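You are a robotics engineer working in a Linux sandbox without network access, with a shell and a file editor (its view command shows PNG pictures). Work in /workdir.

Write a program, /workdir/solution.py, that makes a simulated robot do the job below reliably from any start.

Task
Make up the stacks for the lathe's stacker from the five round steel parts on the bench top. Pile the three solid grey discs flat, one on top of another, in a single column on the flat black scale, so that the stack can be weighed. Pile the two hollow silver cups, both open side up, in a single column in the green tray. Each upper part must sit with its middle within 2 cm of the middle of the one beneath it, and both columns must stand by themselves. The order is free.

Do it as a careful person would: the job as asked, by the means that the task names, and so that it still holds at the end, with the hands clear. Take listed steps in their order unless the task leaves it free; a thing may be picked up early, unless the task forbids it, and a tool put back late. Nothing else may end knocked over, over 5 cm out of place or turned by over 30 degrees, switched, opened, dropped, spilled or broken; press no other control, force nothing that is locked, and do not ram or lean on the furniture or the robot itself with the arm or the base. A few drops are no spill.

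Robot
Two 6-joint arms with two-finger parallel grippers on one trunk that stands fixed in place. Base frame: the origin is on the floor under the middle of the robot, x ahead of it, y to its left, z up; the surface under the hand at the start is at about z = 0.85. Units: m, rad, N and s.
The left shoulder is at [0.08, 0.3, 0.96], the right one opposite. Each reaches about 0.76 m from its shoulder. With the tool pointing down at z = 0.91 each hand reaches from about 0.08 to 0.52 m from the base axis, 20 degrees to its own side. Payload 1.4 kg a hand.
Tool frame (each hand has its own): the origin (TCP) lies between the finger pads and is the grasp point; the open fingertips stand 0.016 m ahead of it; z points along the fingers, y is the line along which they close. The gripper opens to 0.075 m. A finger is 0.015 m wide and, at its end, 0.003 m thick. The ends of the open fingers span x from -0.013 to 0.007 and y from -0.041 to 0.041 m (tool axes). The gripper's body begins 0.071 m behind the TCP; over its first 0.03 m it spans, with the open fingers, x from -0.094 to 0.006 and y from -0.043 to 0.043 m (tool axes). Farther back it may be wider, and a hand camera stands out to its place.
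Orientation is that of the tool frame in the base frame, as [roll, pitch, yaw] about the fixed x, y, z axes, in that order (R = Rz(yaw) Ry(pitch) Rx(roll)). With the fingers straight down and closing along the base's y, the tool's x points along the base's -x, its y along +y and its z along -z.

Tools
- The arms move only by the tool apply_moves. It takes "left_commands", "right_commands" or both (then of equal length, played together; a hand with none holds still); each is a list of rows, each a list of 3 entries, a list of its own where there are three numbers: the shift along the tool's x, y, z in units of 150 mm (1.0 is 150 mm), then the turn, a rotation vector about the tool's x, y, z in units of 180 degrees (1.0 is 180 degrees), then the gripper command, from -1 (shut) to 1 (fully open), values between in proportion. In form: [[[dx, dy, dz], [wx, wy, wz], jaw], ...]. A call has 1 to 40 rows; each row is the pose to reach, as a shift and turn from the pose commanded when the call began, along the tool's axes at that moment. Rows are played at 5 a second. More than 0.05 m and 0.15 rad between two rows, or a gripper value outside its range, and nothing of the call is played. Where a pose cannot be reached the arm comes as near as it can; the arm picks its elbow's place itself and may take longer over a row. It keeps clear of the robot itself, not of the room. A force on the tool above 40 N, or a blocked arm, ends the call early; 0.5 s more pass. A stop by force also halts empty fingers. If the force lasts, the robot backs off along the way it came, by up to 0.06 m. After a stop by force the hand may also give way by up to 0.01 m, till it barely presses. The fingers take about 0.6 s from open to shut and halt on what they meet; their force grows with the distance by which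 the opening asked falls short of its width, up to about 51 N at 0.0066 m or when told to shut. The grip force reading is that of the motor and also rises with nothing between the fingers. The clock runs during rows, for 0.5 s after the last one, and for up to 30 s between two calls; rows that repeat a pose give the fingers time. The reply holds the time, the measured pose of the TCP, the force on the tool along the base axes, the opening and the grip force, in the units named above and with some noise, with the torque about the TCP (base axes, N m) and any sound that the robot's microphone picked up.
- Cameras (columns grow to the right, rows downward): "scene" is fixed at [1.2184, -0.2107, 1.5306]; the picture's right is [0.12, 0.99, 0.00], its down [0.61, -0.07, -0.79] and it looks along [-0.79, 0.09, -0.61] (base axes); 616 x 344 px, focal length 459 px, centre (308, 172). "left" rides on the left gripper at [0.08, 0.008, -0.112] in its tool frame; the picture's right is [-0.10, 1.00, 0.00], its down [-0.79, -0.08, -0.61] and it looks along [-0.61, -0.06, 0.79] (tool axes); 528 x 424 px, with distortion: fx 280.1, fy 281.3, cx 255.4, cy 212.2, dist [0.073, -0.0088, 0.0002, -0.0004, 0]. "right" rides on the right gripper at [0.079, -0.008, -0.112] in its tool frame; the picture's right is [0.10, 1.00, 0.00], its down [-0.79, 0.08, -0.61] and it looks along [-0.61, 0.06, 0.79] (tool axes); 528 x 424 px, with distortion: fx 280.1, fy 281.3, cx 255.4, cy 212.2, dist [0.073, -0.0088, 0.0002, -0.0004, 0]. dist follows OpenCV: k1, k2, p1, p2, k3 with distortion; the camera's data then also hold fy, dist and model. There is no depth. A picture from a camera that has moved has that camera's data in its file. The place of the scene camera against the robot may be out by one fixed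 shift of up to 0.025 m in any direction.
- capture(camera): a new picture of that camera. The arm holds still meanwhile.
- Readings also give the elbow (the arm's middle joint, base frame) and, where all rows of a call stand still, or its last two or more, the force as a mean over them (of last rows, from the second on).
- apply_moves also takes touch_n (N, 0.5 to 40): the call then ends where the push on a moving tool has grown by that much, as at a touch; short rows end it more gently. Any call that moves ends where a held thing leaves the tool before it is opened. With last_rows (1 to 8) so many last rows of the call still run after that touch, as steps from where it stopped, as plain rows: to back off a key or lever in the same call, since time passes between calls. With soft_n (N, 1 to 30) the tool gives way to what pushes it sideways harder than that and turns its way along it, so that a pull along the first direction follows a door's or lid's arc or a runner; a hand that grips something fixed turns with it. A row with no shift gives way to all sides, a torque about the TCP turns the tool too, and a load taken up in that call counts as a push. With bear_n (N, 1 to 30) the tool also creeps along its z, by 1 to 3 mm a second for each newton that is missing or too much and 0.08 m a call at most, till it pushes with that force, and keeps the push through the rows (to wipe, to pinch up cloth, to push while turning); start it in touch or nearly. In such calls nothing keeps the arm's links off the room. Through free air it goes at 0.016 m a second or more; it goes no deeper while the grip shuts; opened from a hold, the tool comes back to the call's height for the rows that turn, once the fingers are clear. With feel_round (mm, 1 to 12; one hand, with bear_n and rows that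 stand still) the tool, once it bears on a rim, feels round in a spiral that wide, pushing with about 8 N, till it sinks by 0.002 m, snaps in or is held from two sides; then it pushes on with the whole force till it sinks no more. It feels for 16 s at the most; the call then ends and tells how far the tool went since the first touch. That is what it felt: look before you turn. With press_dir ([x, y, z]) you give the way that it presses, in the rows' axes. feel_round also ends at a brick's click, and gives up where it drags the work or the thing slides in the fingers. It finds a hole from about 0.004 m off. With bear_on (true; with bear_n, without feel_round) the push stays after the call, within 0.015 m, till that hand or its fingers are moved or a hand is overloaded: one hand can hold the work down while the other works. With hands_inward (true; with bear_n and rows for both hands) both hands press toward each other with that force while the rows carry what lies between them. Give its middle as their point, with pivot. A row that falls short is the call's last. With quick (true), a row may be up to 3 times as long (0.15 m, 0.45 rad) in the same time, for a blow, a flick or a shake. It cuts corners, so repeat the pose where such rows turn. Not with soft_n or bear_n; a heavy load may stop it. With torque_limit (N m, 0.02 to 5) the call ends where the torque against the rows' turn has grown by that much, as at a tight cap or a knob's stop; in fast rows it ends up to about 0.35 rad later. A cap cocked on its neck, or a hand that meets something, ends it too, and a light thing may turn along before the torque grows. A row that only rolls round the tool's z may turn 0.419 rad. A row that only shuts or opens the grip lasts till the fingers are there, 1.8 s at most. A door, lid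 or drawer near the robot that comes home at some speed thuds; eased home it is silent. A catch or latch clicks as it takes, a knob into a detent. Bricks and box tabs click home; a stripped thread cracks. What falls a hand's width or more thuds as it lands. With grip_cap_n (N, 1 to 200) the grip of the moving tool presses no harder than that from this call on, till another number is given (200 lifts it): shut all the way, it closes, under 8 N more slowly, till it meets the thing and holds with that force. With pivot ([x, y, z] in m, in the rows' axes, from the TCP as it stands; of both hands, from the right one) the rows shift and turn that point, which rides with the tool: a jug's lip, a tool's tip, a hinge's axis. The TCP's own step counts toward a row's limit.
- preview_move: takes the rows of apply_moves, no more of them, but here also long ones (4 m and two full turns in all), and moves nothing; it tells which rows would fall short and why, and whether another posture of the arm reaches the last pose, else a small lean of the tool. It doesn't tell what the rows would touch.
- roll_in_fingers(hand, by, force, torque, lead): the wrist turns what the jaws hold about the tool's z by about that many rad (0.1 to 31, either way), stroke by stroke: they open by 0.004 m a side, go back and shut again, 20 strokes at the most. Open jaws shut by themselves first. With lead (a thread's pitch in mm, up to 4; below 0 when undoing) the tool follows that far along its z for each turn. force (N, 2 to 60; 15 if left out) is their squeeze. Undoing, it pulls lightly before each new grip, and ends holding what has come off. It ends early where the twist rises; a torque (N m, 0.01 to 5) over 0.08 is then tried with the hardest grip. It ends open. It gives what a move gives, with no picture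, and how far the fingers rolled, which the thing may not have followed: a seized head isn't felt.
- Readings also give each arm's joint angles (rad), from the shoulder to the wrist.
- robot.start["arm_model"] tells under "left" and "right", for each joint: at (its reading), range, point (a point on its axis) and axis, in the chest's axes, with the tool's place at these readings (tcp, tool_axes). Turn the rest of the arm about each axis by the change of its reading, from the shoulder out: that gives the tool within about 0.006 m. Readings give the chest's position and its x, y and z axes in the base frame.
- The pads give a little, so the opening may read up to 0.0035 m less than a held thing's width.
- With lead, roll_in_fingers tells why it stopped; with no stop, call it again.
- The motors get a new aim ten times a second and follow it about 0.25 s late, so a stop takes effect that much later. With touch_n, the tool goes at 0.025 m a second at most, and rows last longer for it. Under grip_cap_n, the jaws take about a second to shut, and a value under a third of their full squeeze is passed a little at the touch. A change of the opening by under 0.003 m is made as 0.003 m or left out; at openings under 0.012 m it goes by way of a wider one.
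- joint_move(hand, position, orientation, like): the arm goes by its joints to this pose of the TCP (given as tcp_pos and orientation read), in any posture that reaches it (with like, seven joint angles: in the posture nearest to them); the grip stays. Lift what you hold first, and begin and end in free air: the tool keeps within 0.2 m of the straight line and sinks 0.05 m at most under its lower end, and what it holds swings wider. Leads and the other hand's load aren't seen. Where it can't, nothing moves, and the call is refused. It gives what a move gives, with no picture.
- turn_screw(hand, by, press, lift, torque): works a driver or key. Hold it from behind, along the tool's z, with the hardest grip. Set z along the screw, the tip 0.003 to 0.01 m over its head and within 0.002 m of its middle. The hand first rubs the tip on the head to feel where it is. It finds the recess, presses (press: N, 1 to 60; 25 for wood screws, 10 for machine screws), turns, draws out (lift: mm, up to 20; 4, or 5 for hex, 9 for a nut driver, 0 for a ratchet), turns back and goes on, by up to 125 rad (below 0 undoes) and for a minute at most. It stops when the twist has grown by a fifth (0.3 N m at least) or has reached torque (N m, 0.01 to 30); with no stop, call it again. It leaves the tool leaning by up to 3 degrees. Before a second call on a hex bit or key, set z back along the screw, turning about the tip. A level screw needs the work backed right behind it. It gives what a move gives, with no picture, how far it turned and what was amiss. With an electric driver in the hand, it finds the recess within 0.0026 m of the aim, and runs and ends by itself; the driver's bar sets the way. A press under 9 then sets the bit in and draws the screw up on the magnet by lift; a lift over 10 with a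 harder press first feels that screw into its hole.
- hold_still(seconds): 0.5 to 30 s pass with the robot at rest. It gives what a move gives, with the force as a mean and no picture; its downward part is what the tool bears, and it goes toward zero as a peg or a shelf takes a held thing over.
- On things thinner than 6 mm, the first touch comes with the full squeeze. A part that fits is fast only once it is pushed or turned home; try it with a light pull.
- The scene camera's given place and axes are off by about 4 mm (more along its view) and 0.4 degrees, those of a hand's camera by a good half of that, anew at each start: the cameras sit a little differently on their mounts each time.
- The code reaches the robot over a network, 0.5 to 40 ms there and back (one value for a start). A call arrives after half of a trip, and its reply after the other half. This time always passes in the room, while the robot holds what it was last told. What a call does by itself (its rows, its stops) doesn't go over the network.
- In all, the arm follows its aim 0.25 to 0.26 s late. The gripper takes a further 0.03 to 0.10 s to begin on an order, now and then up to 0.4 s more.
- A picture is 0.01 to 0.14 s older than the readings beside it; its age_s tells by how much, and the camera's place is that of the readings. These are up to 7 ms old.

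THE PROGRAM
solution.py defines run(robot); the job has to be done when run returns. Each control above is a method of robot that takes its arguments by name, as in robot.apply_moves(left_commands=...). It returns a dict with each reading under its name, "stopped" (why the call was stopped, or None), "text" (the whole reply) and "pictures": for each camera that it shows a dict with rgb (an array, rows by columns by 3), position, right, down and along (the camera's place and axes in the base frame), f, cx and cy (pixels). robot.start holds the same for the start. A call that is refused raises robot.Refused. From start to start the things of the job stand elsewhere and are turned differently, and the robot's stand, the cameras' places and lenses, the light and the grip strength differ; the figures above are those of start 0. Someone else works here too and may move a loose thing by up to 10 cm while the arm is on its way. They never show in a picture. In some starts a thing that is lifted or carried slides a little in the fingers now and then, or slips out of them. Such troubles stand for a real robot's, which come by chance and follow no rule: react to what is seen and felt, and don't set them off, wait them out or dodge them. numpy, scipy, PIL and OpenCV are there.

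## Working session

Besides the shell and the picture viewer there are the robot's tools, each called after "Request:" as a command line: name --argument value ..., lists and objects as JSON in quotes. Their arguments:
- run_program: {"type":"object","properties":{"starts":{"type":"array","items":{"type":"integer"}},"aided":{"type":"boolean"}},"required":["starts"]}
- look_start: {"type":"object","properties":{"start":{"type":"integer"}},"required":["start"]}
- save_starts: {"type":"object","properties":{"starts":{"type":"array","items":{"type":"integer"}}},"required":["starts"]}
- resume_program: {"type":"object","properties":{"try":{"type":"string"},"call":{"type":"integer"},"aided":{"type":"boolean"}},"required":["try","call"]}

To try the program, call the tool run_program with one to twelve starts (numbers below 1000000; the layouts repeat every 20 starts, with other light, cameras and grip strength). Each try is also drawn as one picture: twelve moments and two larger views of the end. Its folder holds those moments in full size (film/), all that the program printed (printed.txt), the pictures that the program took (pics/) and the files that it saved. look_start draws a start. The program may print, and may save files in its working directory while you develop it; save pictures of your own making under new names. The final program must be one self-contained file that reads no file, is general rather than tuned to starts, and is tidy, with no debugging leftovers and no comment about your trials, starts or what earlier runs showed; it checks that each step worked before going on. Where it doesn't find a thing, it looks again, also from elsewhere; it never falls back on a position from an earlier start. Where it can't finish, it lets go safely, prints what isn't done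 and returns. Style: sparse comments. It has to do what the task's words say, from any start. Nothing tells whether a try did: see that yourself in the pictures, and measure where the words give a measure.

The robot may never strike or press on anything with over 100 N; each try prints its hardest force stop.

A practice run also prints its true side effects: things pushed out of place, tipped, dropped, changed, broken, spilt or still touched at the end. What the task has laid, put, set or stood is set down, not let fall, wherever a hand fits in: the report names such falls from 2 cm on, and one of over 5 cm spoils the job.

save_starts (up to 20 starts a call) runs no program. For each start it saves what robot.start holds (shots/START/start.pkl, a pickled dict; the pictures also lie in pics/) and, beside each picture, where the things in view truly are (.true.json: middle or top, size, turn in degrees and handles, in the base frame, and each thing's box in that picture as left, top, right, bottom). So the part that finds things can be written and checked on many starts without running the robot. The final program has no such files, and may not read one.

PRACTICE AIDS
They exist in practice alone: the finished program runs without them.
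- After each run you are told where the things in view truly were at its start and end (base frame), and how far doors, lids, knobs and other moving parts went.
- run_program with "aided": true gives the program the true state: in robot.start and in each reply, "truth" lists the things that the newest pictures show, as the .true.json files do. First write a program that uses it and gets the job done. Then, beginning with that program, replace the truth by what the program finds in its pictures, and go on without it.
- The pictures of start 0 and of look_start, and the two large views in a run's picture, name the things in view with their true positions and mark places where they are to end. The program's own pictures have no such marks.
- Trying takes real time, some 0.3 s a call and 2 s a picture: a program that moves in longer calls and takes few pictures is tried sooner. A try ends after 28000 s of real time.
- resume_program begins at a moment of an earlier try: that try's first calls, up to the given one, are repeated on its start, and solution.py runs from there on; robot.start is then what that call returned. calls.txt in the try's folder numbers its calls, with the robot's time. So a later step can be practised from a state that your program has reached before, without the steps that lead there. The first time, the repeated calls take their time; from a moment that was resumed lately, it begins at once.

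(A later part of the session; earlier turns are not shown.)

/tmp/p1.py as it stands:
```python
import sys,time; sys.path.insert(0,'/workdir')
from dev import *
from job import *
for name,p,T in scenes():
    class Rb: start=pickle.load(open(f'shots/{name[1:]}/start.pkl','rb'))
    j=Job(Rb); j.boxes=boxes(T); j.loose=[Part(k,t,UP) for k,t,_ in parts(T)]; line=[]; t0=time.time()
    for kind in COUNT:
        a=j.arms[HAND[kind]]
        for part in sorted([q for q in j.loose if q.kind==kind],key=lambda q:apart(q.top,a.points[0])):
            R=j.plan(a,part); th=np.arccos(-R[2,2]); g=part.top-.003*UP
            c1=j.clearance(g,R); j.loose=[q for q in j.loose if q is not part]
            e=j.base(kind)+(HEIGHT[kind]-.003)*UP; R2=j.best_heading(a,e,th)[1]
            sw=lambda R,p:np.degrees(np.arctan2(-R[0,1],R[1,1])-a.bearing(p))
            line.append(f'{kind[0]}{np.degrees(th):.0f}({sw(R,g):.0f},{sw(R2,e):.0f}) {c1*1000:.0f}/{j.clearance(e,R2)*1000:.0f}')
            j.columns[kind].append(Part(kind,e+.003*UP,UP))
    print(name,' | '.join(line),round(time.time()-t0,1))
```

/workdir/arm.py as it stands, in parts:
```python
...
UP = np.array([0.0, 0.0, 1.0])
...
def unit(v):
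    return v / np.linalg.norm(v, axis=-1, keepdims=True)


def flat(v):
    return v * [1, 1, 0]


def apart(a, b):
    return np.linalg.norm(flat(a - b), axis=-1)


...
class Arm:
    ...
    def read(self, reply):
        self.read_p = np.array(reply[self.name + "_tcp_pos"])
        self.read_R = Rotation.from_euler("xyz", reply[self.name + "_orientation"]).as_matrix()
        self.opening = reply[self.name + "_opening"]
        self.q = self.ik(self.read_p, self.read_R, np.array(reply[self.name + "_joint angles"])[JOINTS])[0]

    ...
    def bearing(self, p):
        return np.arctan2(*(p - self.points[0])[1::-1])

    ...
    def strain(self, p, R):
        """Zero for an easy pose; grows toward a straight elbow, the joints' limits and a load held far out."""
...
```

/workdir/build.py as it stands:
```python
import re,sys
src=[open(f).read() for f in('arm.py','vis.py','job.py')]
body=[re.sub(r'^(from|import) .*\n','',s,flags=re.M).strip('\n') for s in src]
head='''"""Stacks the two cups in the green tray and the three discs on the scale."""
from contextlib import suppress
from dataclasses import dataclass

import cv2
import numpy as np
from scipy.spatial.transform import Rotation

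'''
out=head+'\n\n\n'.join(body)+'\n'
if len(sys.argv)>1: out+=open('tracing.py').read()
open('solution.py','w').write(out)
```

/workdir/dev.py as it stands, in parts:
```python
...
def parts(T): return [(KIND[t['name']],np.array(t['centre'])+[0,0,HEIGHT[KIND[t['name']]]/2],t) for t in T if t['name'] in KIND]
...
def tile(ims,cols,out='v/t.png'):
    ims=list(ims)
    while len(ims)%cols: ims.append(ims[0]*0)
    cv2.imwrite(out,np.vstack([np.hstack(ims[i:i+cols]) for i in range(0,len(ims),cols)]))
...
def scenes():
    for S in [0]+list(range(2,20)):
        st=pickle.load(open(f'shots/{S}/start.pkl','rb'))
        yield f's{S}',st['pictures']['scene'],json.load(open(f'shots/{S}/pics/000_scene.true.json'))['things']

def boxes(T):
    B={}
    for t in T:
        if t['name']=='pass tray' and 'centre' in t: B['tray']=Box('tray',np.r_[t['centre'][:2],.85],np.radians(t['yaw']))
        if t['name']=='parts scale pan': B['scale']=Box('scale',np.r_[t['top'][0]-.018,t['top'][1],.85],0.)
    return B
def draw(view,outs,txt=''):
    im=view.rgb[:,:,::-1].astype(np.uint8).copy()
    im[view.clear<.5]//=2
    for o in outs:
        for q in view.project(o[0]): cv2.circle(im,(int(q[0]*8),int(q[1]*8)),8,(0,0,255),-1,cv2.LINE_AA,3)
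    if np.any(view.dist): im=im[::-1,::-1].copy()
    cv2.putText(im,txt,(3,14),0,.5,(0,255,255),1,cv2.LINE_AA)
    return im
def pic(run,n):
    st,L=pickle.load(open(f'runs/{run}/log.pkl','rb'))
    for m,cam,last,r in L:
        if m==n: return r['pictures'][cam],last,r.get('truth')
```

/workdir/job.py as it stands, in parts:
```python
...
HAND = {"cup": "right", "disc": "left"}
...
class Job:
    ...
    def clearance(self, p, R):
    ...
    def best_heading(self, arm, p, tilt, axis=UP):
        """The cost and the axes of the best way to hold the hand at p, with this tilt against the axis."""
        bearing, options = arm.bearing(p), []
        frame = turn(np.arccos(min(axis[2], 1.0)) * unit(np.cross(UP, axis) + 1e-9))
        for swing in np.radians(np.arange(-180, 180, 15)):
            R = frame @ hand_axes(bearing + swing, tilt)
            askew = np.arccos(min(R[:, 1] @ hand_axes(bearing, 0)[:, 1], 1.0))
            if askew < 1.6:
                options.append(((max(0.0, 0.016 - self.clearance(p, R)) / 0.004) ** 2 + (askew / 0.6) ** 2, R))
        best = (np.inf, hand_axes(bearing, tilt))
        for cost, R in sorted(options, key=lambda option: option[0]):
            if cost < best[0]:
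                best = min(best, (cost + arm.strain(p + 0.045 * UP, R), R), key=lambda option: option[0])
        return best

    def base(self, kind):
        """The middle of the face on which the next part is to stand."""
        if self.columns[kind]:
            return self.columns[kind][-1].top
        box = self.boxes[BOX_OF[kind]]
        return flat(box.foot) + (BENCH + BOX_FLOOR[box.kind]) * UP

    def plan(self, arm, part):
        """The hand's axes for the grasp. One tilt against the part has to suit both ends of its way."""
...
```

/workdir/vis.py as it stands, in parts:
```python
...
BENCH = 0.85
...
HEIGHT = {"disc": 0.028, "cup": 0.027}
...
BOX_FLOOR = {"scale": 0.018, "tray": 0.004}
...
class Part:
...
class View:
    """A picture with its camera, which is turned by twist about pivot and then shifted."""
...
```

```bash
cd /workdir && sed -i 's/askew = np.arccos(min(R\[:, 1\] @ hand_axes(bearing, 0)\[:, 1\], 1.0))/askew = np.arccos(np.clip(R[:, 1] @ hand_axes(bearing, 0)[:, 1], -1, 1))/' job.py && cat > /tmp/p2.py <<'E'
import sys,time; sys.path.insert(0,'/workdir')
from dev import *
from job import *
for name,p,T in scenes():
    if name not in('s2','s8','s17','s7','s12','s14','s0'): continue
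    class Rb: start=pickle.load(open(f'shots/{name[1:]}/start.pkl','rb'))
    for d in(-.03,-.015,0,.015,.03):
        j=Job(Rb); j.boxes=boxes(T); j.loose=[Part(k,t,UP) for k,t,_ in parts(T)]; line=[]
        kind='cup'; a=j.arms['right']; b0=j.base(kind); site=b0+d*unit(flat(b0-a.points[0]))
        j.base=lambda k: j.columns[k][-1].top if j.columns[k] else site
        for part in sorted([q for q in j.loose if q.kind==kind],key=lambda q:apart(q.top,a.points[0])):
            R=j.plan(a,part); th=np.arccos(-R[2,2]); g=part.top-.003*UP
            c1=j.clearance(g,R); j.loose=[q for q in j.loose if q is not part]
            e=j.base(kind)+(HEIGHT[kind]-.003)*UP; c,R2=j.best_heading(a,e,th)
            sw=lambda R,p:np.degrees(np.arctan2(-R[0,1],R[1,1])-a.bearing(p))
            line.append(f'r{apart(g,a.points[0]):.2f} {np.degrees(th):.0f}({sw(R,g):.0f},{sw(R2,e):.0f}) {c1*1000:.0f}/{j.clearance(e,R2)*1000:.0f} cost {c:.1f} strain {a.strain(g+.045*UP,R):.1f}/{a.strain(e+.045*UP,R2):.1f}')
            j.columns[kind].append(Part(kind,e+.003*UP,UP))
        print(name,d,f'r{apart(b0,a.points[0]):.2f}',f"yaw {(np.degrees(j.boxes['tray'].yaw-a.bearing(b0)))%180:.0f}",' | '.join(line))
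E
python /tmp/p2.py
```

```text
s0 -0.03 r0.57 yaw 99 r0.46 30(0,0) 14/19 cost 0.0 strain 0.0/0.0 | r0.63 46(0,0) 15/27 cost 0.0 strain 0.3/0.0
s0 -0.015 r0.57 yaw 99 r0.46 30(0,0) 14/19 cost 0.0 strain 0.0/0.0 | r0.63 46(0,0) 15/32 cost 0.0 strain 0.3/0.0
s0 0 r0.57 yaw 99 r0.46 34(0,0) 14/18 cost 0.0 strain 0.0/0.0 | r0.63 46(0,0) 15/20 cost 0.0 strain 0.3/0.0
s0 0.015 r0.57 yaw 99 r0.46 34(0,0) 14/9 cost 5.8 strain 0.0/2.5 | r0.63 46(0,15) 15/10 cost 2.4 strain 0.3/0.0
s0 0.03 r0.57 yaw 99 r0.46 38(0,0) 15/-1 cost 19.6 strain 0.0/1.2 | r0.63 46(0,0) 15/6 cost 6.3 strain 0.3/0.0
s2 -0.03 r0.59 yaw 1 r0.43 30(0,0) 14/19 cost 0.0 strain 0.0/0.0 | r0.56 34(0,0) 14/37 cost 0.0 strain 0.0/0.0
s2 -0.015 r0.59 yaw 1 r0.43 34(0,0) 14/13 cost 0.4 strain 0.0/0.0 | r0.56 38(0,0) 15/29 cost 0.0 strain 0.0/0.0
s2 0 r0.59 yaw 1 r0.43 34(0,0) 14/9 cost 6.0 strain 0.0/2.5 | r0.56 42(0,0) 15/16 cost 0.0 strain 0.0/0.0
s2 0.015 r0.59 yaw 1 r0.43 38(0,0) 15/-1 cost 19.6 strain 0.0/1.2 | r0.56 42(0,0) 15/16 cost 0.0 strain 0.0/0.0
s2 0.03 r0.59 yaw 1 r0.43 50(0,30) 16/-1 cost 18.0 strain 0.0/0.0 | r0.56 42(0,0) 15/16 cost 5.6 strain 0.0/5.6
s7 -0.03 r0.48 yaw 20 r0.48 22(0,0) 14/16 cost 0.0 strain 0.0/0.0 | r0.64 50(0,15) 16/20 cost 0.2 strain 0.0/0.0
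s7 -0.015 r0.48 yaw 20 r0.48 22(0,0) 14/19 cost 0.0 strain 0.0/0.0 | r0.64 46(0,15) 15/14 cost 0.5 strain 2.2/0.0
s7 0 r0.48 yaw 20 r0.48 22(0,0) 14/19 cost 0.0 strain 0.0/0.0 | r0.64 50(0,-60) 16/16 cost 3.0 strain 0.0/0.0
s7 0.015 r0.48 yaw 20 r0.48 22(0,0) 14/19 cost 0.0 strain 0.0/0.0 | r0.64 50(0,-60) 16/11 cost 4.6 strain 0.0/0.0
s7 0.03 r0.48 yaw 20 r0.48 22(0,0) 14/19 cost 0.0 strain 0.0/0.0 | r0.64 46(0,-60) 15/12 cost 4.3 strain 2.2/0.0
s8 -0.03 r0.59 yaw 47 r0.42 34(-0,-15) 14/13 cost 0.6 strain 0.0/0.0 | r0.55 34(0,0) 14/25 cost 0.1 strain 0.0/0.1
s8 -0.015 r0.59 yaw 47 r0.42 38(-0,-30) 15/19 cost 1.0 strain 0.0/0.2 | r0.55 38(0,0) 15/26 cost 0.0 strain 0.0/0.0
s8 0 r0.59 yaw 47 r0.42 42(-0,-30) 15/7 cost 6.2 strain 0.0/0.1 | r0.55 42(0,0) 15/16 cost 0.0 strain 0.0/0.0
s8 0.015 r0.59 yaw 47 r0.42 42(-0,-30) 15/1 cost 22.9 strain 0.0/7.5 | r0.55 42(0,0) 15/16 cost 1.6 strain 0.0/1.6
s8 0.03 r0.59 yaw 47 r0.42 46(-0,15) 15/-2 cost 19.5 strain 0.0/0.0 | r0.55 46(0,0) 15/6 cost 6.9 strain 0.0/0.7
s12 -0.03 r0.54 yaw 60 r0.47 22(15,0) 14/16 cost 0.0 strain 0.0/0.0 | r0.64 50(0,0) 16/19 cost 0.0 strain 0.0/0.0
s12 -0.015 r0.54 yaw 60 r0.47 26(15,0) 14/19 cost 0.0 strain 0.0/0.0 | r0.64 50(0,-15) 16/23 cost 0.2 strain 0.0/0.0
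s12 0 r0.54 yaw 60 r0.47 26(15,0) 14/19 cost 0.0 strain 0.0/0.0 | r0.64 50(0,-30) 16/19 cost 0.8 strain 0.0/0.0
s12 0.015 r0.54 yaw 60 r0.47 30(15,0) 14/18 cost 0.0 strain 0.0/0.0 | r0.64 46(0,-30) 15/13 cost 1.2 strain 1.9/0.0
s12 0.03 r0.54 yaw 60 r0.47 30(15,0) 14/18 cost 3.3 strain 0.0/3.3 | r0.64 46(0,0) 15/6 cost 6.3 strain 1.9/0.0
s14 -0.03 r0.45 yaw 148 r0.52 26(15,15) 14/16 cost 0.2 strain 0.0/0.0 | r0.62 46(0,-15) 15/15 cost 0.2 strain 0.0/0.0
s14 -0.015 r0.45 yaw 148 r0.52 26(15,0) 14/18 cost 0.0 strain 0.0/0.0 | r0.62 46(0,-30) 15/13 cost 1.2 strain 0.0/0.0
s14 0 r0.45 yaw 148 r0.52 26(15,0) 14/19 cost 0.0 strain 0.0/0.0 | r0.62 46(0,45) 15/19 cost 1.7 strain 0.0/0.0
s14 0.015 r0.45 yaw 148 r0.52 26(15,0) 14/19 cost 0.0 strain 0.0/0.0 | r0.62 46(0,45) 15/12 cost 2.8 strain 0.0/0.0
s14 0.03 r0.45 yaw 148 r0.52 26(15,0) 14/18 cost 0.0 strain 0.0/0.0 | r0.62 42(0,0) 15/17 cost 0.0 strain 3.4/0.0
s17 -0.03 r0.60 yaw 24 r0.49 38(0,30) 15/16 cost 0.8 strain 0.0/0.0 | r0.50 38(0,0) 15/26 cost 0.0 strain 0.0/0.0
s17 -0.015 r0.60 yaw 24 r0.49 34(0,0) 14/9 cost 4.4 strain 0.0/1.0 | r0.50 38(0,0) 15/26 cost 0.0 strain 0.0/0.0
s17 0 r0.60 yaw 24 r0.49 38(0,0) 15/-1 cost 18.7 strain 0.0/0.3 | r0.50 42(0,0) 15/16 cost 0.0 strain 0.0/0.0
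s17 0.015 r0.60 yaw 24 r0.49 38(0,0) 15/-1 cost 28.1 strain 0.0/9.7 | r0.50 42(0,0) 15/16 cost 2.8 strain 0.0/2.8
s17 0.03 r0.60 yaw 24 r0.49 46(0,0) 15/-2 cost 20.8 strain 0.0/0.0 | r0.50 46(0,0) 15/6 cost 7.7 strain 0.0/1.4
```

```bash
cd /workdir && python - <<'E'
def sub(f,a,b):
    s=open(f).read(); assert s.count(a)==1,(f,a,s.count(a)); open(f,'w').write(s.replace(a,b))
sub('job.py','''        return flat(box.foot) + (BENCH + BOX_FLOOR[box.kind]) * UP
''','''        # Nearer to the robot than the tray's middle, the hand's camera clears the rim.
        inward = 0.025 * unit(flat(self.arms[HAND[kind]].points[0] - box.foot)) if box.kind == "tray" else 0
        return flat(box.foot) + inward + (BENCH + BOX_FLOOR[box.kind]) * UP
''')
E
python /tmp/p1.py | cut -c1-60 | tr '\n' ';'; python build.py dev; python -c "import solution"
```

```text
s0 c30(0,0) 14/19 | c46(0,0) 15/31 | d30(0,0) 16/16 | d34(0,;s2 c34(0,0) 14/19 | c34(0,0) 14/37 | d30(0,0) 16/16 | d34(-0;s3 c18(0,0) 14/17 | c22(0,0) 14/29 | d22(0,0) 16/16 | d26(0,;s4 c22(0,0) 14/19 | c42(0,0) 15/27 | d22(0,0) 16/16 | d30(15;s5 c22(0,0) 14/18 | c38(0,0) 15/28 | d30(0,0) 16/16 | d34(-0;s6 c26(0,15) 14/18 | c38(0,0) 15/25 | d26(0,0) 16/16 | d30(0;s7 c22(0,0) 14/18 | c50(0,15) 16/17 | d30(0,-0) 16/16 | d34(;s8 c34(-0,-15) 14/16 | c38(0,0) 15/25 | d30(0,-0) 16/16 | d3;s9 c22(0,0) 14/15 | c46(0,-15) 15/14 | d22(0,-0) 16/16 | d26;s10 c22(0,0) 14/19 | c46(0,0) 15/22 | d30(0,0) 16/16 | d34(0;s11 c22(0,0) 14/18 | c30(0,0) 14/30 | d22(0,0) 16/16 | d26(0;s12 c22(15,0) 14/19 | c50(0,0) 16/17 | d22(0,0) 16/16 | d26(;s13 c22(0,0) 14/16 | c34(0,0) 14/28 | d22(0,0) 16/16 | d22(0;s14 c26(15,15) 14/18 | c46(0,-30) 15/20 | d22(0,0) 16/16 | d;s15 c22(0,0) 14/16 | c42(0,0) 15/16 | d22(-30,0) 16/16 | d30;s16 c18(0,-0) 14/17 | c42(15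,-0) 15/16 | d22(0,0) 16/16 | d2;s17 c34(0,15) 14/14 | c38(0,0) 15/26 | d26(-0,0) 16/16 | d26;s18 c14(30,-0) 14/19 | c26(45,-0) 14/46 | d22(0,0) 16/16 | d;s19 c22(0,0) 14/19 | c38(0,0) 15/41 | d30(-0,0) 15/16 | d30(;
```

Request:
run_program --starts '[28,24,37,20]' --aided true

```text
start 28: the program ran to its end; ended at 289 s after 163 calls; force stops 0; side effects: none; picture: runs/014_start28/film.png
truly, at the start (base frame, m): steel billet middle [0.497, 0.172, 0.864], turned -73.0 degrees; parts scale pan top [0.548, 0.02, 0.868], turned -90.0 degrees; steel billet middle [0.599, 0.181, 0.864], turned -43.0 degrees; steel billet middle [0.46, 0.282, 0.864], turned -40.0 degrees; turned bearing cup middle [0.478, -0.259, 0.863], turned 140.0 degrees; pass tray top [0.627, -0.476, 0.854], turned 30.0 degrees; turned bearing cup middle [0.587, -0.149, 0.863], turned 133.0 degrees; parts scale tare button middle [0.444, -0.035, 0.869], slid to -0.0 (shut 0.0, open 0.002); pass tray middle [0.627, -0.476, 0.877], turned 30.0 degrees; parts scale middle [0.53, 0.02, 0.859], turned -90.0 degrees; left bench drawer middle [0.582, -0.524, 0.713], slid to 0.0 (shut 0.0, open 0.38)
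truly, at the end (base frame, m): steel billet middle [0.53, 0.016, 0.882], turned -68.0 degrees; parts scale pan top [0.548, 0.02, 0.868], turned -90.0 degrees; steel billet middle [0.529, 0.015, 0.91], turned -87.0 degrees; steel billet middle [0.525, 0.015, 0.938], turned -67.0 degrees; turned bearing cup middle [0.603, -0.468, 0.867], turned 115.0 degrees; pass tray top [0.627, -0.476, 0.854], turned 30.0 degrees; turned bearing cup middle [0.602, -0.469, 0.894], turned 99.0 degrees; parts scale tare button middle [0.444, -0.035, 0.869], slid to -0.0 (shut 0.0, open 0.002)
truly, parts that move: parts scale tare button slides from 0 (shut) to 2 (open) mm: -0 at the start, -0 to -0 on the way, -0 at the end; left bench drawer slides from 0 (shut) to 380 (open) mm: 0 at the start, 0 to 0 on the way, 0 at the end
#128 t=225.5 STOP stopped in row 4 (left hand): the held thing left the tool; the commanded pose is now the measured one
Trying again: stopped in row 4 (left hand): the held thing left the tool; the commanded pose is now the measured one
Both columns stand.

start 24: the program ran to its end; ended at 321 s after 168 calls; force stops 0; side effects: none; picture: runs/014_start24/film.png
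truly, at the start (base frame, m): steel billet middle [0.486, 0.425, 0.864], turned -104.0 degrees; parts scale pan top [0.498, 0.22, 0.868], turned -90.0 degrees; steel billet middle [0.596, 0.354, 0.864], turned -97.0 degrees; steel billet middle [0.573, 0.48, 0.864], turned 92.0 degrees; turned bearing cup middle [0.447, -0.018, 0.863], turned 154.0 degrees; pass tray top [0.439, -0.301, 0.854], turned 174.0 degrees; turned bearing cup middle [0.6, -0.038, 0.863], turned -91.0 degrees; pass tray middle [0.439, -0.301, 0.877], turned 174.0 degrees; left bench drawer middle [0.532, -0.324, 0.713], slid to 0.0 (shut 0.0, open 0.38)
truly, at the end (base frame, m): steel billet middle [0.479, 0.22, 0.882], turned -131.0 degrees; parts scale pan top [0.498, 0.22, 0.868], turned -90.0 degrees; steel billet middle [0.476, 0.219, 0.91], turned -129.0 degrees; steel billet middle [0.472, 0.218, 0.938], turned 58.0 degrees; turned bearing cup middle [0.409, -0.301, 0.867], turned 117.0 degrees; turned bearing cup middle [0.408, -0.302, 0.894], turned -101.0 degrees; pass tray middle [0.439, -0.301, 0.877], turned 175.0 degrees; parts scale tare button middle [0.394, 0.165, 0.869], slid to -0.0 (shut 0.0, open 0.002); parts scale middle [0.48, 0.22, 0.859], turned -90.0 degrees; left bench drawer middle [0.532, -0.324, 0.713], slid to 0.0 (shut 0.0, open 0.38)
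truly, parts that move: left bench drawer slides from 0 (shut) to 380 (open) mm: 0 at the start, 0 to 0 on the way, 0 at the end; parts scale tare button slides from 0 (shut) to 2 (open) mm: -0 at the start, -0 to -0 on the way, -0 at the end
Trying again: the cup has moved
#56 t=118.5 STOP stopped in row 1 (right hand): the held thing left the tool; the commanded pose is now the measured one
Trying again: stopped in row 1 (right hand): the held thing left the tool; the commanded pose is now the measured one
Both columns stand.

start 37: the program ran to its end; ended at 248 s after 136 calls; force stops 0; side effects: none; picture: runs/014_start37/film.png
truly, at the start (base frame, m): steel billet middle [0.434, 0.262, 0.864], turned 90.0 degrees; parts scale pan top [0.548, 0.12, 0.868], turned -90.0 degrees; steel billet middle [0.623, 0.293, 0.864], turned 116.0 degrees; steel billet middle [0.487, 0.39, 0.864], turned 148.0 degrees; turned bearing cup middle [0.544, -0.178, 0.863], turned -117.0 degrees; pass tray top [0.654, -0.353, 0.854], turned -161.0 degrees; turned bearing cup middle [0.474, -0.047, 0.863], turned 164.0 degrees; pass tray middle [0.654, -0.353, 0.877], turned -161.0 degrees; parts scale tare button middle [0.444, 0.065, 0.869], slid to -0.0 (shut 0.0, open 0.002); left bench drawer middle [0.582, -0.424, 0.713], slid to 0.0 (shut 0.0, open 0.38); parts scale middle [0.53, 0.12, 0.859], turned -90.0 degrees
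truly, at the end (base frame, m): steel billet middle [0.531, 0.119, 0.882], turned 75.0 degrees; parts scale pan top [0.548, 0.12, 0.868], turned -90.0 degrees; steel billet middle [0.528, 0.118, 0.91], turned 114.0 degrees; steel billet middle [0.525, 0.119, 0.938], turned 94.0 degrees; turned bearing cup middle [0.624, -0.355, 0.867], turned 145.0 degrees; pass tray top [0.654, -0.353, 0.854], turned -161.0 degrees; turned bearing cup middle [0.625, -0.357, 0.894], turned -139.0 degrees; parts scale tare button middle [0.444, 0.065, 0.869], slid to -0.0 (shut 0.0, open 0.002); parts scale middle [0.53, 0.12, 0.859], turned -90.0 degrees
truly, parts that move: parts scale tare button slides from 0 (shut) to 2 (open) mm: -0 at the start, -0 to -0 on the way, -0 at the end; left bench drawer slides from 0 (shut) to 380 (open) mm: 0 at the start, 0 to 0 on the way, 0 at the end
Both columns stand.

start 20: the program ran to its end; ended at 904 s after 497 calls; force stops 0; side effects: none; picture: runs/014_start20/film.png
truly, at the start (base frame, m): steel billet middle [0.572, 0.166, 0.864], turned -173.0 degrees; parts scale pan top [0.548, 0.02, 0.868], turned -90.0 degrees; steel billet middle [0.686, 0.159, 0.864], turned -104.0 degrees; steel billet middle [0.439, 0.261, 0.864], turned -125.0 degrees; turned bearing cup middle [0.499, -0.168, 0.863], turned 110.0 degrees; pass tray top [0.621, -0.403, 0.854], turned -91.0 degrees; turned bearing cup middle [0.673, -0.139, 0.863], turned 62.0 degrees; pass tray middle [0.621, -0.403, 0.877], turned -91.0 degrees; left bench drawer middle [0.582, -0.524, 0.713], slid to 0.0 (shut 0.0, open 0.38); parts scale middle [0.53, 0.02, 0.859], turned -90.0 degrees
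truly, at the end (base frame, m): steel billet middle [0.53, 0.018, 0.882], turned -149.0 degrees; parts scale pan top [0.548, 0.02, 0.868], turned -90.0 degrees; steel billet middle [0.526, 0.02, 0.91], turned 171.0 degrees; steel billet middle [0.524, 0.02, 0.938], turned -123.0 degrees; turned bearing cup middle [0.597, -0.401, 0.867], turned 37.0 degrees; pass tray top [0.619, -0.403, 0.854], turned -91.0 degrees; turned bearing cup middle [0.491, -0.237, 0.863], turned 2.0 degrees; parts scale tare button middle [0.444, -0.035, 0.869], slid to -0.0 (shut 0.0, open 0.002); pass tray middle [0.619, -0.403, 0.877], turned -91.0 degrees
truly, parts that move: left bench drawer slides from 0 (shut) to 380 (open) mm: 0 at the start, 0 to 0 on the way, 0 at the end; parts scale tare button slides from 0 (shut) to 2 (open) mm: -0 at the start, -0 to -0 on the way, -0 at the end
Trying again: the cup does not sit as it should
Trying again: the cup has moved
Trying again: the cup has moved
Trying again: the cup has moved
Trying again: the cup has moved
Trying again: the cup has moved
Trying again: the cup has moved
Trying again: the cup has moved
Trying again: the cup has moved
Trying again: the cup has moved
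Trying again: the cup has moved
Trying again: the cup has moved
Trying again: the cup has moved
Trying again: the cup does not come to rest at the right height
Trying again: the cup does not come to rest at the right height
Trying again: the cup has moved
Trying again: the cup has moved
Trying again: the cup has moved
Trying again: the cup has moved
Trying again: the cup has moved
Trying again: the cup has moved
Trying again: the cup has moved
Trying again: the cup has moved
Trying again: the cup has moved
Trying again: the cup has moved
Trying again: the cup has moved
Trying again: the cup has moved
Trying again: the cup has moved
Trying again: the cup has moved
Trying again: the cup has moved
Trying again: the cup has moved
Trying again: the cup has moved
Trying again: the cup has moved
Trying again: the cup has moved
Trying again: the cup has moved
Trying again: the cup has moved
Not done: 2 cup(s) not stacked on the tray
```

```bash
cd /workdir && cut -c1-190 runs/014_start20/trace.txt | sed 's/capture right \[.*(.t., \(\[[^]]*\], [0-9]*\)), (.t., \(\[[^]]*\], [0-9]*\)).*/cap \1 \2/' | head -130
```

```text
     mv l [0.308, 0.3, 0.975] err [-0.0, 1.0, 0.0] rot 0 load 0.0 q2 1.77
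     mv l [0.308, 0.301, 0.99] err [-1.0, -1.0, -1.0] rot 0 load 0.0 q2 1.72
     mv l [0.24, 0.32, 1.04] err [-2.0, 1.0, -0.0] rot 0 load 0.0 q2 1.87
     mv r [0.394, -0.303, 0.974] err [-2.0, -0.0, -1.0] rot 0 load 0.0 q2 1.34
     mv r [0.392, -0.303, 0.99] err [-1.0, -0.0, 1.0] rot 0 load 0.0 q2 1.27
     mv r [0.24, -0.32, 1.04] err [-2.0, 1.0, 0.0] rot 0 load 0.0 q2 1.87
    #9 capture scene [('s', [0.572, 0.166, 0.864], 0), ('s', [0.686, 0.159, 0.864], 0), ('s', [0.439, 0.261, 0.864], 0), ('t', [0.499, -0.168, 0.863], 0), ('t', [0.673, -0.139, 0.863], 0)]
 survey [('disc', [0.55, 0.16], 0.63), ('disc', [0.42, 0.25], 0.63), ('disc', [0.67, 0.15], 0.48), ('disc', [0.49, -0.18], 0.4), ('cup', [0.66, -0.15], 0.4)] [('scale', [0.512, 0.016], 0.77)
     mv r [0.58, -0.169, 0.998] err [-2.0, -0.0, -1.0] rot 0 load 0.0 q2 1.02
    #11 cap [0.499, -0.168, 0.863], 0 [0.673, -0.139, 0.863], 0
     mv r [0.572, -0.246, 0.998] err [1.0, -0.0, -0.0] rot 0 load 0.0 q2 0.90
    #13 cap [0.499, -0.168, 0.863], 0 [0.673, -0.139, 0.863], 0
   spot cup [0.67, -0.141, 0.857] tilt 3 s0.43 d [-3.0, 1.0, -5.0]
   spot None d None
   spot None d None
  fallen cup [0.673, -0.142, 0.861] tilt 3 s0.41
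  near [0.658, -0.149, 0.878]: cup [0.673, -0.142, 0.861] tilt 3 s0.41
  plan tilt 47 swing 15 clear 0.000 twist [0.0, 0.0, 0.0] dz 0.000
     mv r [0.672, -0.142, 0.902] err [4.0, 1.0, 3.0] rot 1 load 0.0 q2 0.86
     mv r [0.672, -0.142, 0.902] err [-6.0, -0.0, -8.0] rot 1 load 0.0 q2 0.89
     mv r [0.672, -0.142, 0.902] err [3.0, 1.0, 4.0] rot 1 load 0.0 q2 0.85
    #17 cap [0.499, -0.168, 0.863], 0 [0.673, -0.139, 0.863], 0
   spot cup [0.674, -0.136, 0.87] tilt 3 s0.53 d [1.0, 7.0, 8.0]
     mv r [0.676, -0.134, 0.874] err [-3.0, -2.0, 1.0] rot 0 load 0.0 q2 0.78
    #19 cap [0.499, -0.168, 0.863], 0 [0.673, -0.139, 0.863], 0
   spot cup [0.675, -0.134, 0.878] tilt 1 s0.49 d [-1.0, 0.0, 1.0]
     mv r [0.674, -0.136, 0.892] err [-6.0, -1.0, -12.0] rot 2 load 2.8 q2 0.73
     mv r [0.649, -0.142, 0.953] err [-3.0, -2.0, -4.0] rot 1 load 2.8 q2 0.65
     mv r [0.596, -0.399, 0.953] err [-2.0, -1.0, -1.0] rot 0 load 2.8 q2 1.35
    #24 cap [0.499, -0.168, 0.863], 0 [0.594, -0.403, 0.942], 1
   spot cup [0.596, -0.398, 0.955] tilt 1 s0.46 d [-1.0, 2.0, 1.0]
   grip [-3.0, 2.0, -1.0] lean 1
   box tray ([0.625, -0.4, 0.849], 0.58)
   base [0.601, -0.395, 0.854] shift [0.017, 0.01, 0.0]
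     mv r [0.599, -0.397, 0.894] err [0.0, 1.0, 3.0] rot 0 load 2.8 q2 1.48
     mv r [0.599, -0.397, 0.894] err [-0.0, -1.0, -1.0] rot 0 load 2.8 q2 1.48
     mv r [0.599, -0.397, 0.881] err [-0.0, 1.0, 0.0] rot 0 load 2.8 q2 1.51
     mv r [0.599, -0.396, 0.882] err [-1.0, 1.0, -5.0] rot 1 load 0.0 q2 1.52
     mv r [0.598, -0.396, 0.876] err [-0.0, -0.0, -0.0] rot 0 load -1.3 q2 1.52
     mv r [0.598, -0.396, 0.876] err [0.0, -2.0, 1.0] rot 0 load 0.0 q2 1.51
     mv r [0.6, -0.396, 0.92] err [3.0, 0.0, 1.0] rot 1 load 0.0 q2 1.42
    #33 cap [0.598, -0.401, 0.867], 0 [0.499, -0.168, 0.863], 0
   spot None d None
Trying again: the cup does not sit as it should
     mv r [0.603, -0.395, 0.98] err [1.0, -0.0, 2.0] rot 1 load 0.0 q2 1.24
     mv r [0.522, -0.381, 1.001] err [2.0, 1.0, 0.0] rot 0 load 0.0 q2 0.77
    #36 cap [0.598, -0.401, 0.867], 0 [0.499, -0.168, 0.863], 0
  near [0.601, -0.395, 0.881]: cup [0.597, -0.399, 0.881] tilt 0 s0.59
  plan tilt 30 swing 0 clear 0.019 twist [-0.6, -2.3, 0.4] dz 0.007
     mv r [0.597, -0.399, 0.92] err [1.0, -1.0, 2.0] rot 0 load 0.0 q2 0.84
    #38 cap [0.598, -0.401, 0.867], 0 [0.499, -0.168, 0.863], 0
   spot cup [0.599, -0.397, 0.883] tilt 1 s0.53 d [1.0, 2.0, 2.0]
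     mv r [0.599, -0.397, 0.878] err [2.0, 1.0, 3.0] rot 1 load 0.0 q2 1.05
    #40 cap [0.598, -0.401, 0.867], 0 [0.499, -0.168, 0.863], 0
   spot None d None
Trying again: the cup has moved
     mv r [0.59, -0.395, 0.98] err [1.0, 0.0, -0.0] rot 0 load 0.0 q2 0.66
     mv r [0.52, -0.383, 1.001] err [-2.0, -0.0, 0.0] rot 0 load 0.0 q2 0.89
    #43 cap [0.598, -0.401, 0.867], 0 [0.499, -0.168, 0.863], 0
  near [0.599, -0.397, 0.881]: cup [0.592, -0.4, 0.881] tilt 0 s0.57
  plan tilt 30 swing 0 clear 0.019 twist [-0.9, -1.5, 0.4] dz 0.005
     mv r [0.592, -0.4, 0.92] err [3.0, -0.0, 6.0] rot 1 load 0.0 q2 0.93
     mv r [0.592, -0.4, 0.92] err [1.0, -0.0, -1.0] rot 0 load 0.0 q2 0.96
    #46 cap [0.598, -0.401, 0.867], 0 [0.499, -0.168, 0.863], 0
   spot cup [0.596, -0.397, 0.882] tilt 1 s0.51 d [3.0, 3.0, 1.0]
     mv r [0.596, -0.397, 0.878] err [-0.0, -1.0, -1.0] rot 0 load 0.0 q2 1.06
    #48 cap [0.598, -0.401, 0.867], 0 [0.499, -0.168, 0.863], 0
   spot None d None
Trying again: the cup has moved
     mv r [0.586, -0.395, 0.98] err [-1.0, 1.0, -3.0] rot 0 load 0.0 q2 0.66
     mv r [0.517, -0.382, 1.001] err [0.0, 1.0, -0.0] rot 0 load 0.0 q2 0.87
    #51 cap [0.598, -0.401, 0.867], 0 [0.499, -0.168, 0.863], 0
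  near [0.596, -0.397, 0.881]: cup [0.594, -0.398, 0.881] tilt 0 s0.59
  plan tilt 30 swing 0 clear 0.019 twist [-1.3, -2.1, 0.6] dz 0.003
     mv r [0.594, -0.398, 0.92] err [2.0, -2.0, 4.0] rot 0 load 0.0 q2 0.88
     mv r [0.594, -0.398, 0.92] err [1.0, 2.0, -3.0] rot 0 load 0.0 q2 0.93
     mv r [0.594, -0.398, 0.92] err [-0.0, -1.0, 1.0] rot 0 load 0.0 q2 0.90
    #55 cap [0.598, -0.401, 0.867], 0 [0.499, -0.168, 0.863], 0
   spot cup [0.598, -0.397, 0.88] tilt 1 s0.51 d [5.0, 1.0, -1.0]
     mv r [0.598, -0.397, 0.878] err [0.0, 1.0, 0.0] rot 0 load 0.0 q2 1.05
    #57 cap [0.598, -0.401, 0.867], 0 [0.499, -0.168, 0.863], 0
   spot None d None
Trying again: the cup has moved
     mv r [0.589, -0.395, 0.98] err [1.0, -0.0, 2.0] rot 1 load 0.0 q2 0.65
     mv r [0.52, -0.383, 1.001] err [0.0, 0.0, 1.0] rot 0 load 0.0 q2 0.86
    #60 cap [0.598, -0.401, 0.867], 0 [0.499, -0.168, 0.863], 0
  near [0.598, -0.397, 0.881]: cup [0.595, -0.399, 0.881] tilt 0 s0.59
  plan tilt 30 swing 0 clear 0.019 twist [-1.3, -2.1, 0.6] dz 0.005
     mv r [0.595, -0.399, 0.92] err [3.0, -3.0, 6.0] rot 1 load 0.0 q2 0.90
     mv r [0.595, -0.399, 0.92] err [-2.0, 2.0, -2.0] rot 1 load 0.0 q2 0.92
     mv r [0.595, -0.399, 0.92] err [3.0, -1.0, 1.0] rot 1 load 0.0 q2 0.90
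    #64 cap [0.598, -0.401, 0.867], 0 [0.499, -0.168, 0.863], 0
   spot cup [0.599, -0.396, 0.881] tilt 1 s0.52 d [4.0, 3.0, 0.0]
     mv r [0.599, -0.395, 0.878] err [-2.0, 1.0, -0.0] rot 0 load 0.0 q2 1.06
    #66 cap [0.598, -0.401, 0.867], 0 [0.499, -0.168, 0.863], 0
   spot None d None
Trying again: the cup has moved
     mv r [0.587, -0.393, 0.98] err [-2.0, 2.0, -2.0] rot 1 load 0.0 q2 0.65
     mv r [0.52, -0.382, 1.001] err [-5.0, 1.0, -3.0] rot 1 load 0.0 q2 0.89
    #69 cap [0.598, -0.401, 0.867], 0 [0.499, -0.168, 0.863], 0
  near [0.599, -0.395, 0.881]: cup [0.593, -0.4, 0.881] tilt 0 s0.59
  plan tilt 30 swing 0 clear 0.019 twist [-1.1, -1.8, 0.5] dz 0.005
     mv r [0.593, -0.4, 0.92] err [5.0, 0.0, 3.0] rot 1 load 0.0 q2 0.93
     mv r [0.593, -0.4, 0.92] err [-5.0, 1.0, -5.0] rot 1 load 0.0 q2 0.94
     mv r [0.593, -0.4, 0.92] err [6.0, -1.0, 8.0] rot 2 load 0.0 q2 0.92
    #73 cap [0.598, -0.401, 0.867], 0 [0.499, -0.168, 0.863], 0
   spot cup [0.598, -0.397, 0.881] tilt 1 s0.53 d [5.0, 3.0, -0.0]
     mv r [0.598, -0.397, 0.878] err [-4.0, -1.0, -3.0] rot 1 load 0.0 q2 1.08
    #75 cap [0.598, -0.401, 0.867], 0 [0.499, -0.168, 0.863], 0
   spot None d None
Trying again: the cup has moved
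     mv r [0.584, -0.396, 0.98] err [-3.0, 2.0, -4.0] rot 1 load 0.0 q2 0.67
     mv r [0.519, -0.383, 1.001] err [-1.0, -3.0, -6.0] rot 1 load 0.0 q2 0.92
    #78 cap [0.598, -0.401, 0.867], 0 [0.499, -0.168, 0.863], 0
  near [0.598, -0.397, 0.881]: cup [0.595, -0.399, 0.881] tilt 0 s0.58
  plan tilt 30 swing 0 clear 0.019 twist [-1.3, -1.9, 0.6] dz 0.005
     mv r [0.595, -0.399, 0.92] err [1.0, -1.0, 1.0] rot 0 load 0.0 q2 0.91
    #80 cap [0.598, -0.401, 0.867], 0 [0.499, -0.168, 0.863], 0
   spot cup [0.599, -0.395, 0.881] tilt 0 s0.51 d [4.0, 5.0, 0.0]
     mv r [0.599, -0.395, 0.92] err [-2.0, -3.0, -1.0] rot 0 load 0.0 q2 0.89
     mv r [0.599, -0.395, 0.92] err [-1.0, 1.0, 1.0] rot 0 load 0.0 q2 0.88
    #83 cap [0.598, -0.401, 0.867], 0 [0.499, -0.168, 0.863], 0
   spot cup [0.599, -0.394, 0.881] tilt 0 s0.51 d [0.0, 0.0, -0.0]
     mv r [0.599, -0.394, 0.878] err [1.0, -1.0, 0.0] rot 0 load 0.0 q2 1.05
    #85 cap [0.598, -0.401, 0.867], 0 [0.499, -0.168, 0.863], 0
   spot None d None
Trying again: the cup has moved
     mv r [0.59, -0.393, 0.98] err [2.0, 0.0, -2.0] rot 0 load 0.0 q2 0.63
     mv r [0.52, -0.38, 1.001] err [-2.0, 1.0, -2.0] rot 1 load 0.0 q2 0.88
    #88 cap [0.598, -0.401, 0.867], 0 [0.499, -0.168, 0.863], 0
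```

View /workdir/runs/014_start20/film.png

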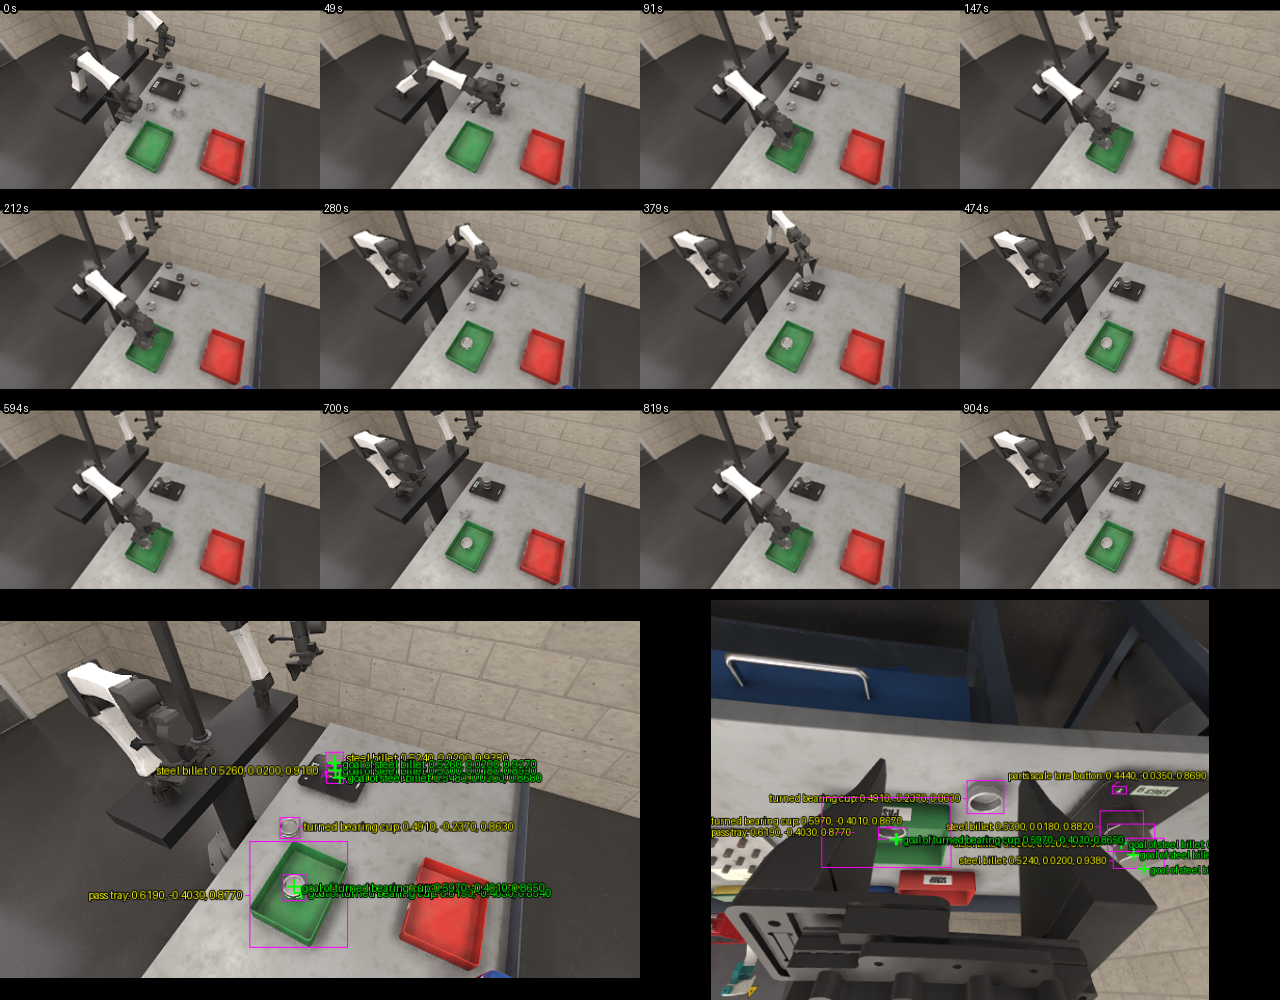

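```bash
cd /workdir && python - <<'E'
from dev import *
ims=[]
for n in(11,24,33,36,38,40):
    p,last,T=pic('014_start20',n); ims.append(draw(View(p),[],str(n)))
tile(ims,3)
E
grep -n "right height" -B14 runs/014_start20/trace.txt | cut -c1-150 | head -50
```

```text
334-     mv r [0.489, -0.244, 0.887] err [-5.0, -1.0, -3.0] rot 1 load 2.8 q2 1.66
335-     mv r [0.484, -0.245, 0.948] err [-4.0, 1.0, -4.0] rot 1 load 2.8 q2 1.49
336-     mv r [0.588, -0.401, 0.948] err [-2.0, -1.0, 0.0] rot 1 load 2.8 q2 0.85
337-    #237 capture right [('s', [0.53, 0.018, 0.882], 0), ('s', [0.526, 0.02, 0.91], 0), ('s', [0.524, 0.02, 0.938], 0), ('t', [0.598, -0.401, 0.867
338-   spot cup [0.59, -0.401, 0.955] tilt 2 s0.59 d [-0.0, 1.0, 0.0]
339-   grip [-7.0, 1.0, -4.0] lean 2
340-   box tray ([0.609, -0.406, 0.851], 0.47)
341-   base [0.585, -0.401, 0.854] shift [0.001, 0.003, 0.0]
342-     mv r [0.581, -0.402, 0.891] err [9.0, -1.0, 12.0] rot 3 load 2.8 q2 1.14
343-     mv r [0.581, -0.402, 0.891] err [9.0, -1.0, 11.0] rot 3 load 2.8 q2 1.16
344-     mv r [0.581, -0.402, 0.891] err [8.0, -2.0, 11.0] rot 2 load 2.8 q2 1.15
345-     mv r [0.581, -0.402, 0.878] err [9.0, -1.0, 22.0] rot 3 load 2.8 q2 1.18
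346-     mv r [0.59, -0.403, 0.9] err [-0.0, 0.0, -1.0] rot 0 load 0.0 q2 1.18
347-     mv r [0.59, -0.403, 0.9] err [0.0, -1.0, -0.0] rot 0 load -1.3 q2 1.17
348:Trying again: the cup does not come to rest at the right height
--
374-     mv r [0.492, -0.239, 0.891] err [-2.0, -0.0, 2.0] rot 0 load 2.8 q2 1.72
375-     mv r [0.49, -0.239, 0.951] err [-1.0, -1.0, -0.0] rot 0 load 2.8 q2 1.55
376-     mv r [0.592, -0.401, 0.951] err [-1.0, 2.0, 1.0] rot 0 load 2.8 q2 0.73
377-    #270 capture right [('s', [0.53, 0.018, 0.882], 0), ('s', [0.526, 0.02, 0.91], 0), ('s', [0.524, 0.02, 0.938], 0), ('t', [0.596, -0.401, 0.867
378-   spot cup [0.59, -0.397, 0.956] tilt 2 s0.61 d [0.0, 2.0, 1.0]
379-   grip [-1.0, 2.0, -4.0] lean 2
380-   box tray ([0.614, -0.402, 0.851], 0.54)
381-   base [0.589, -0.398, 0.854] shift [0.008, 0.007, 0.0]
382-     mv r [0.59, -0.399, 0.894] err [5.0, -1.0, 11.0] rot 2 load 2.8 q2 1.02
383-     mv r [0.59, -0.399, 0.894] err [5.0, 1.0, 11.0] rot 2 load 2.8 q2 1.03
384-     mv r [0.59, -0.399, 0.894] err [5.0, -1.0, 10.0] rot 2 load 2.8 q2 1.03
385-     mv r [0.59, -0.399, 0.881] err [6.0, 0.0, 22.0] rot 2 load 2.8 q2 1.05
386-     mv r [0.596, -0.399, 0.903] err [0.0, 0.0, -0.0] rot 0 load 0.0 q2 1.05
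387-     mv r [0.596, -0.399, 0.903] err [0.0, -0.0, -0.0] rot 0 load -1.3 q2 1.05
388:Trying again: the cup does not come to rest at the right height
```

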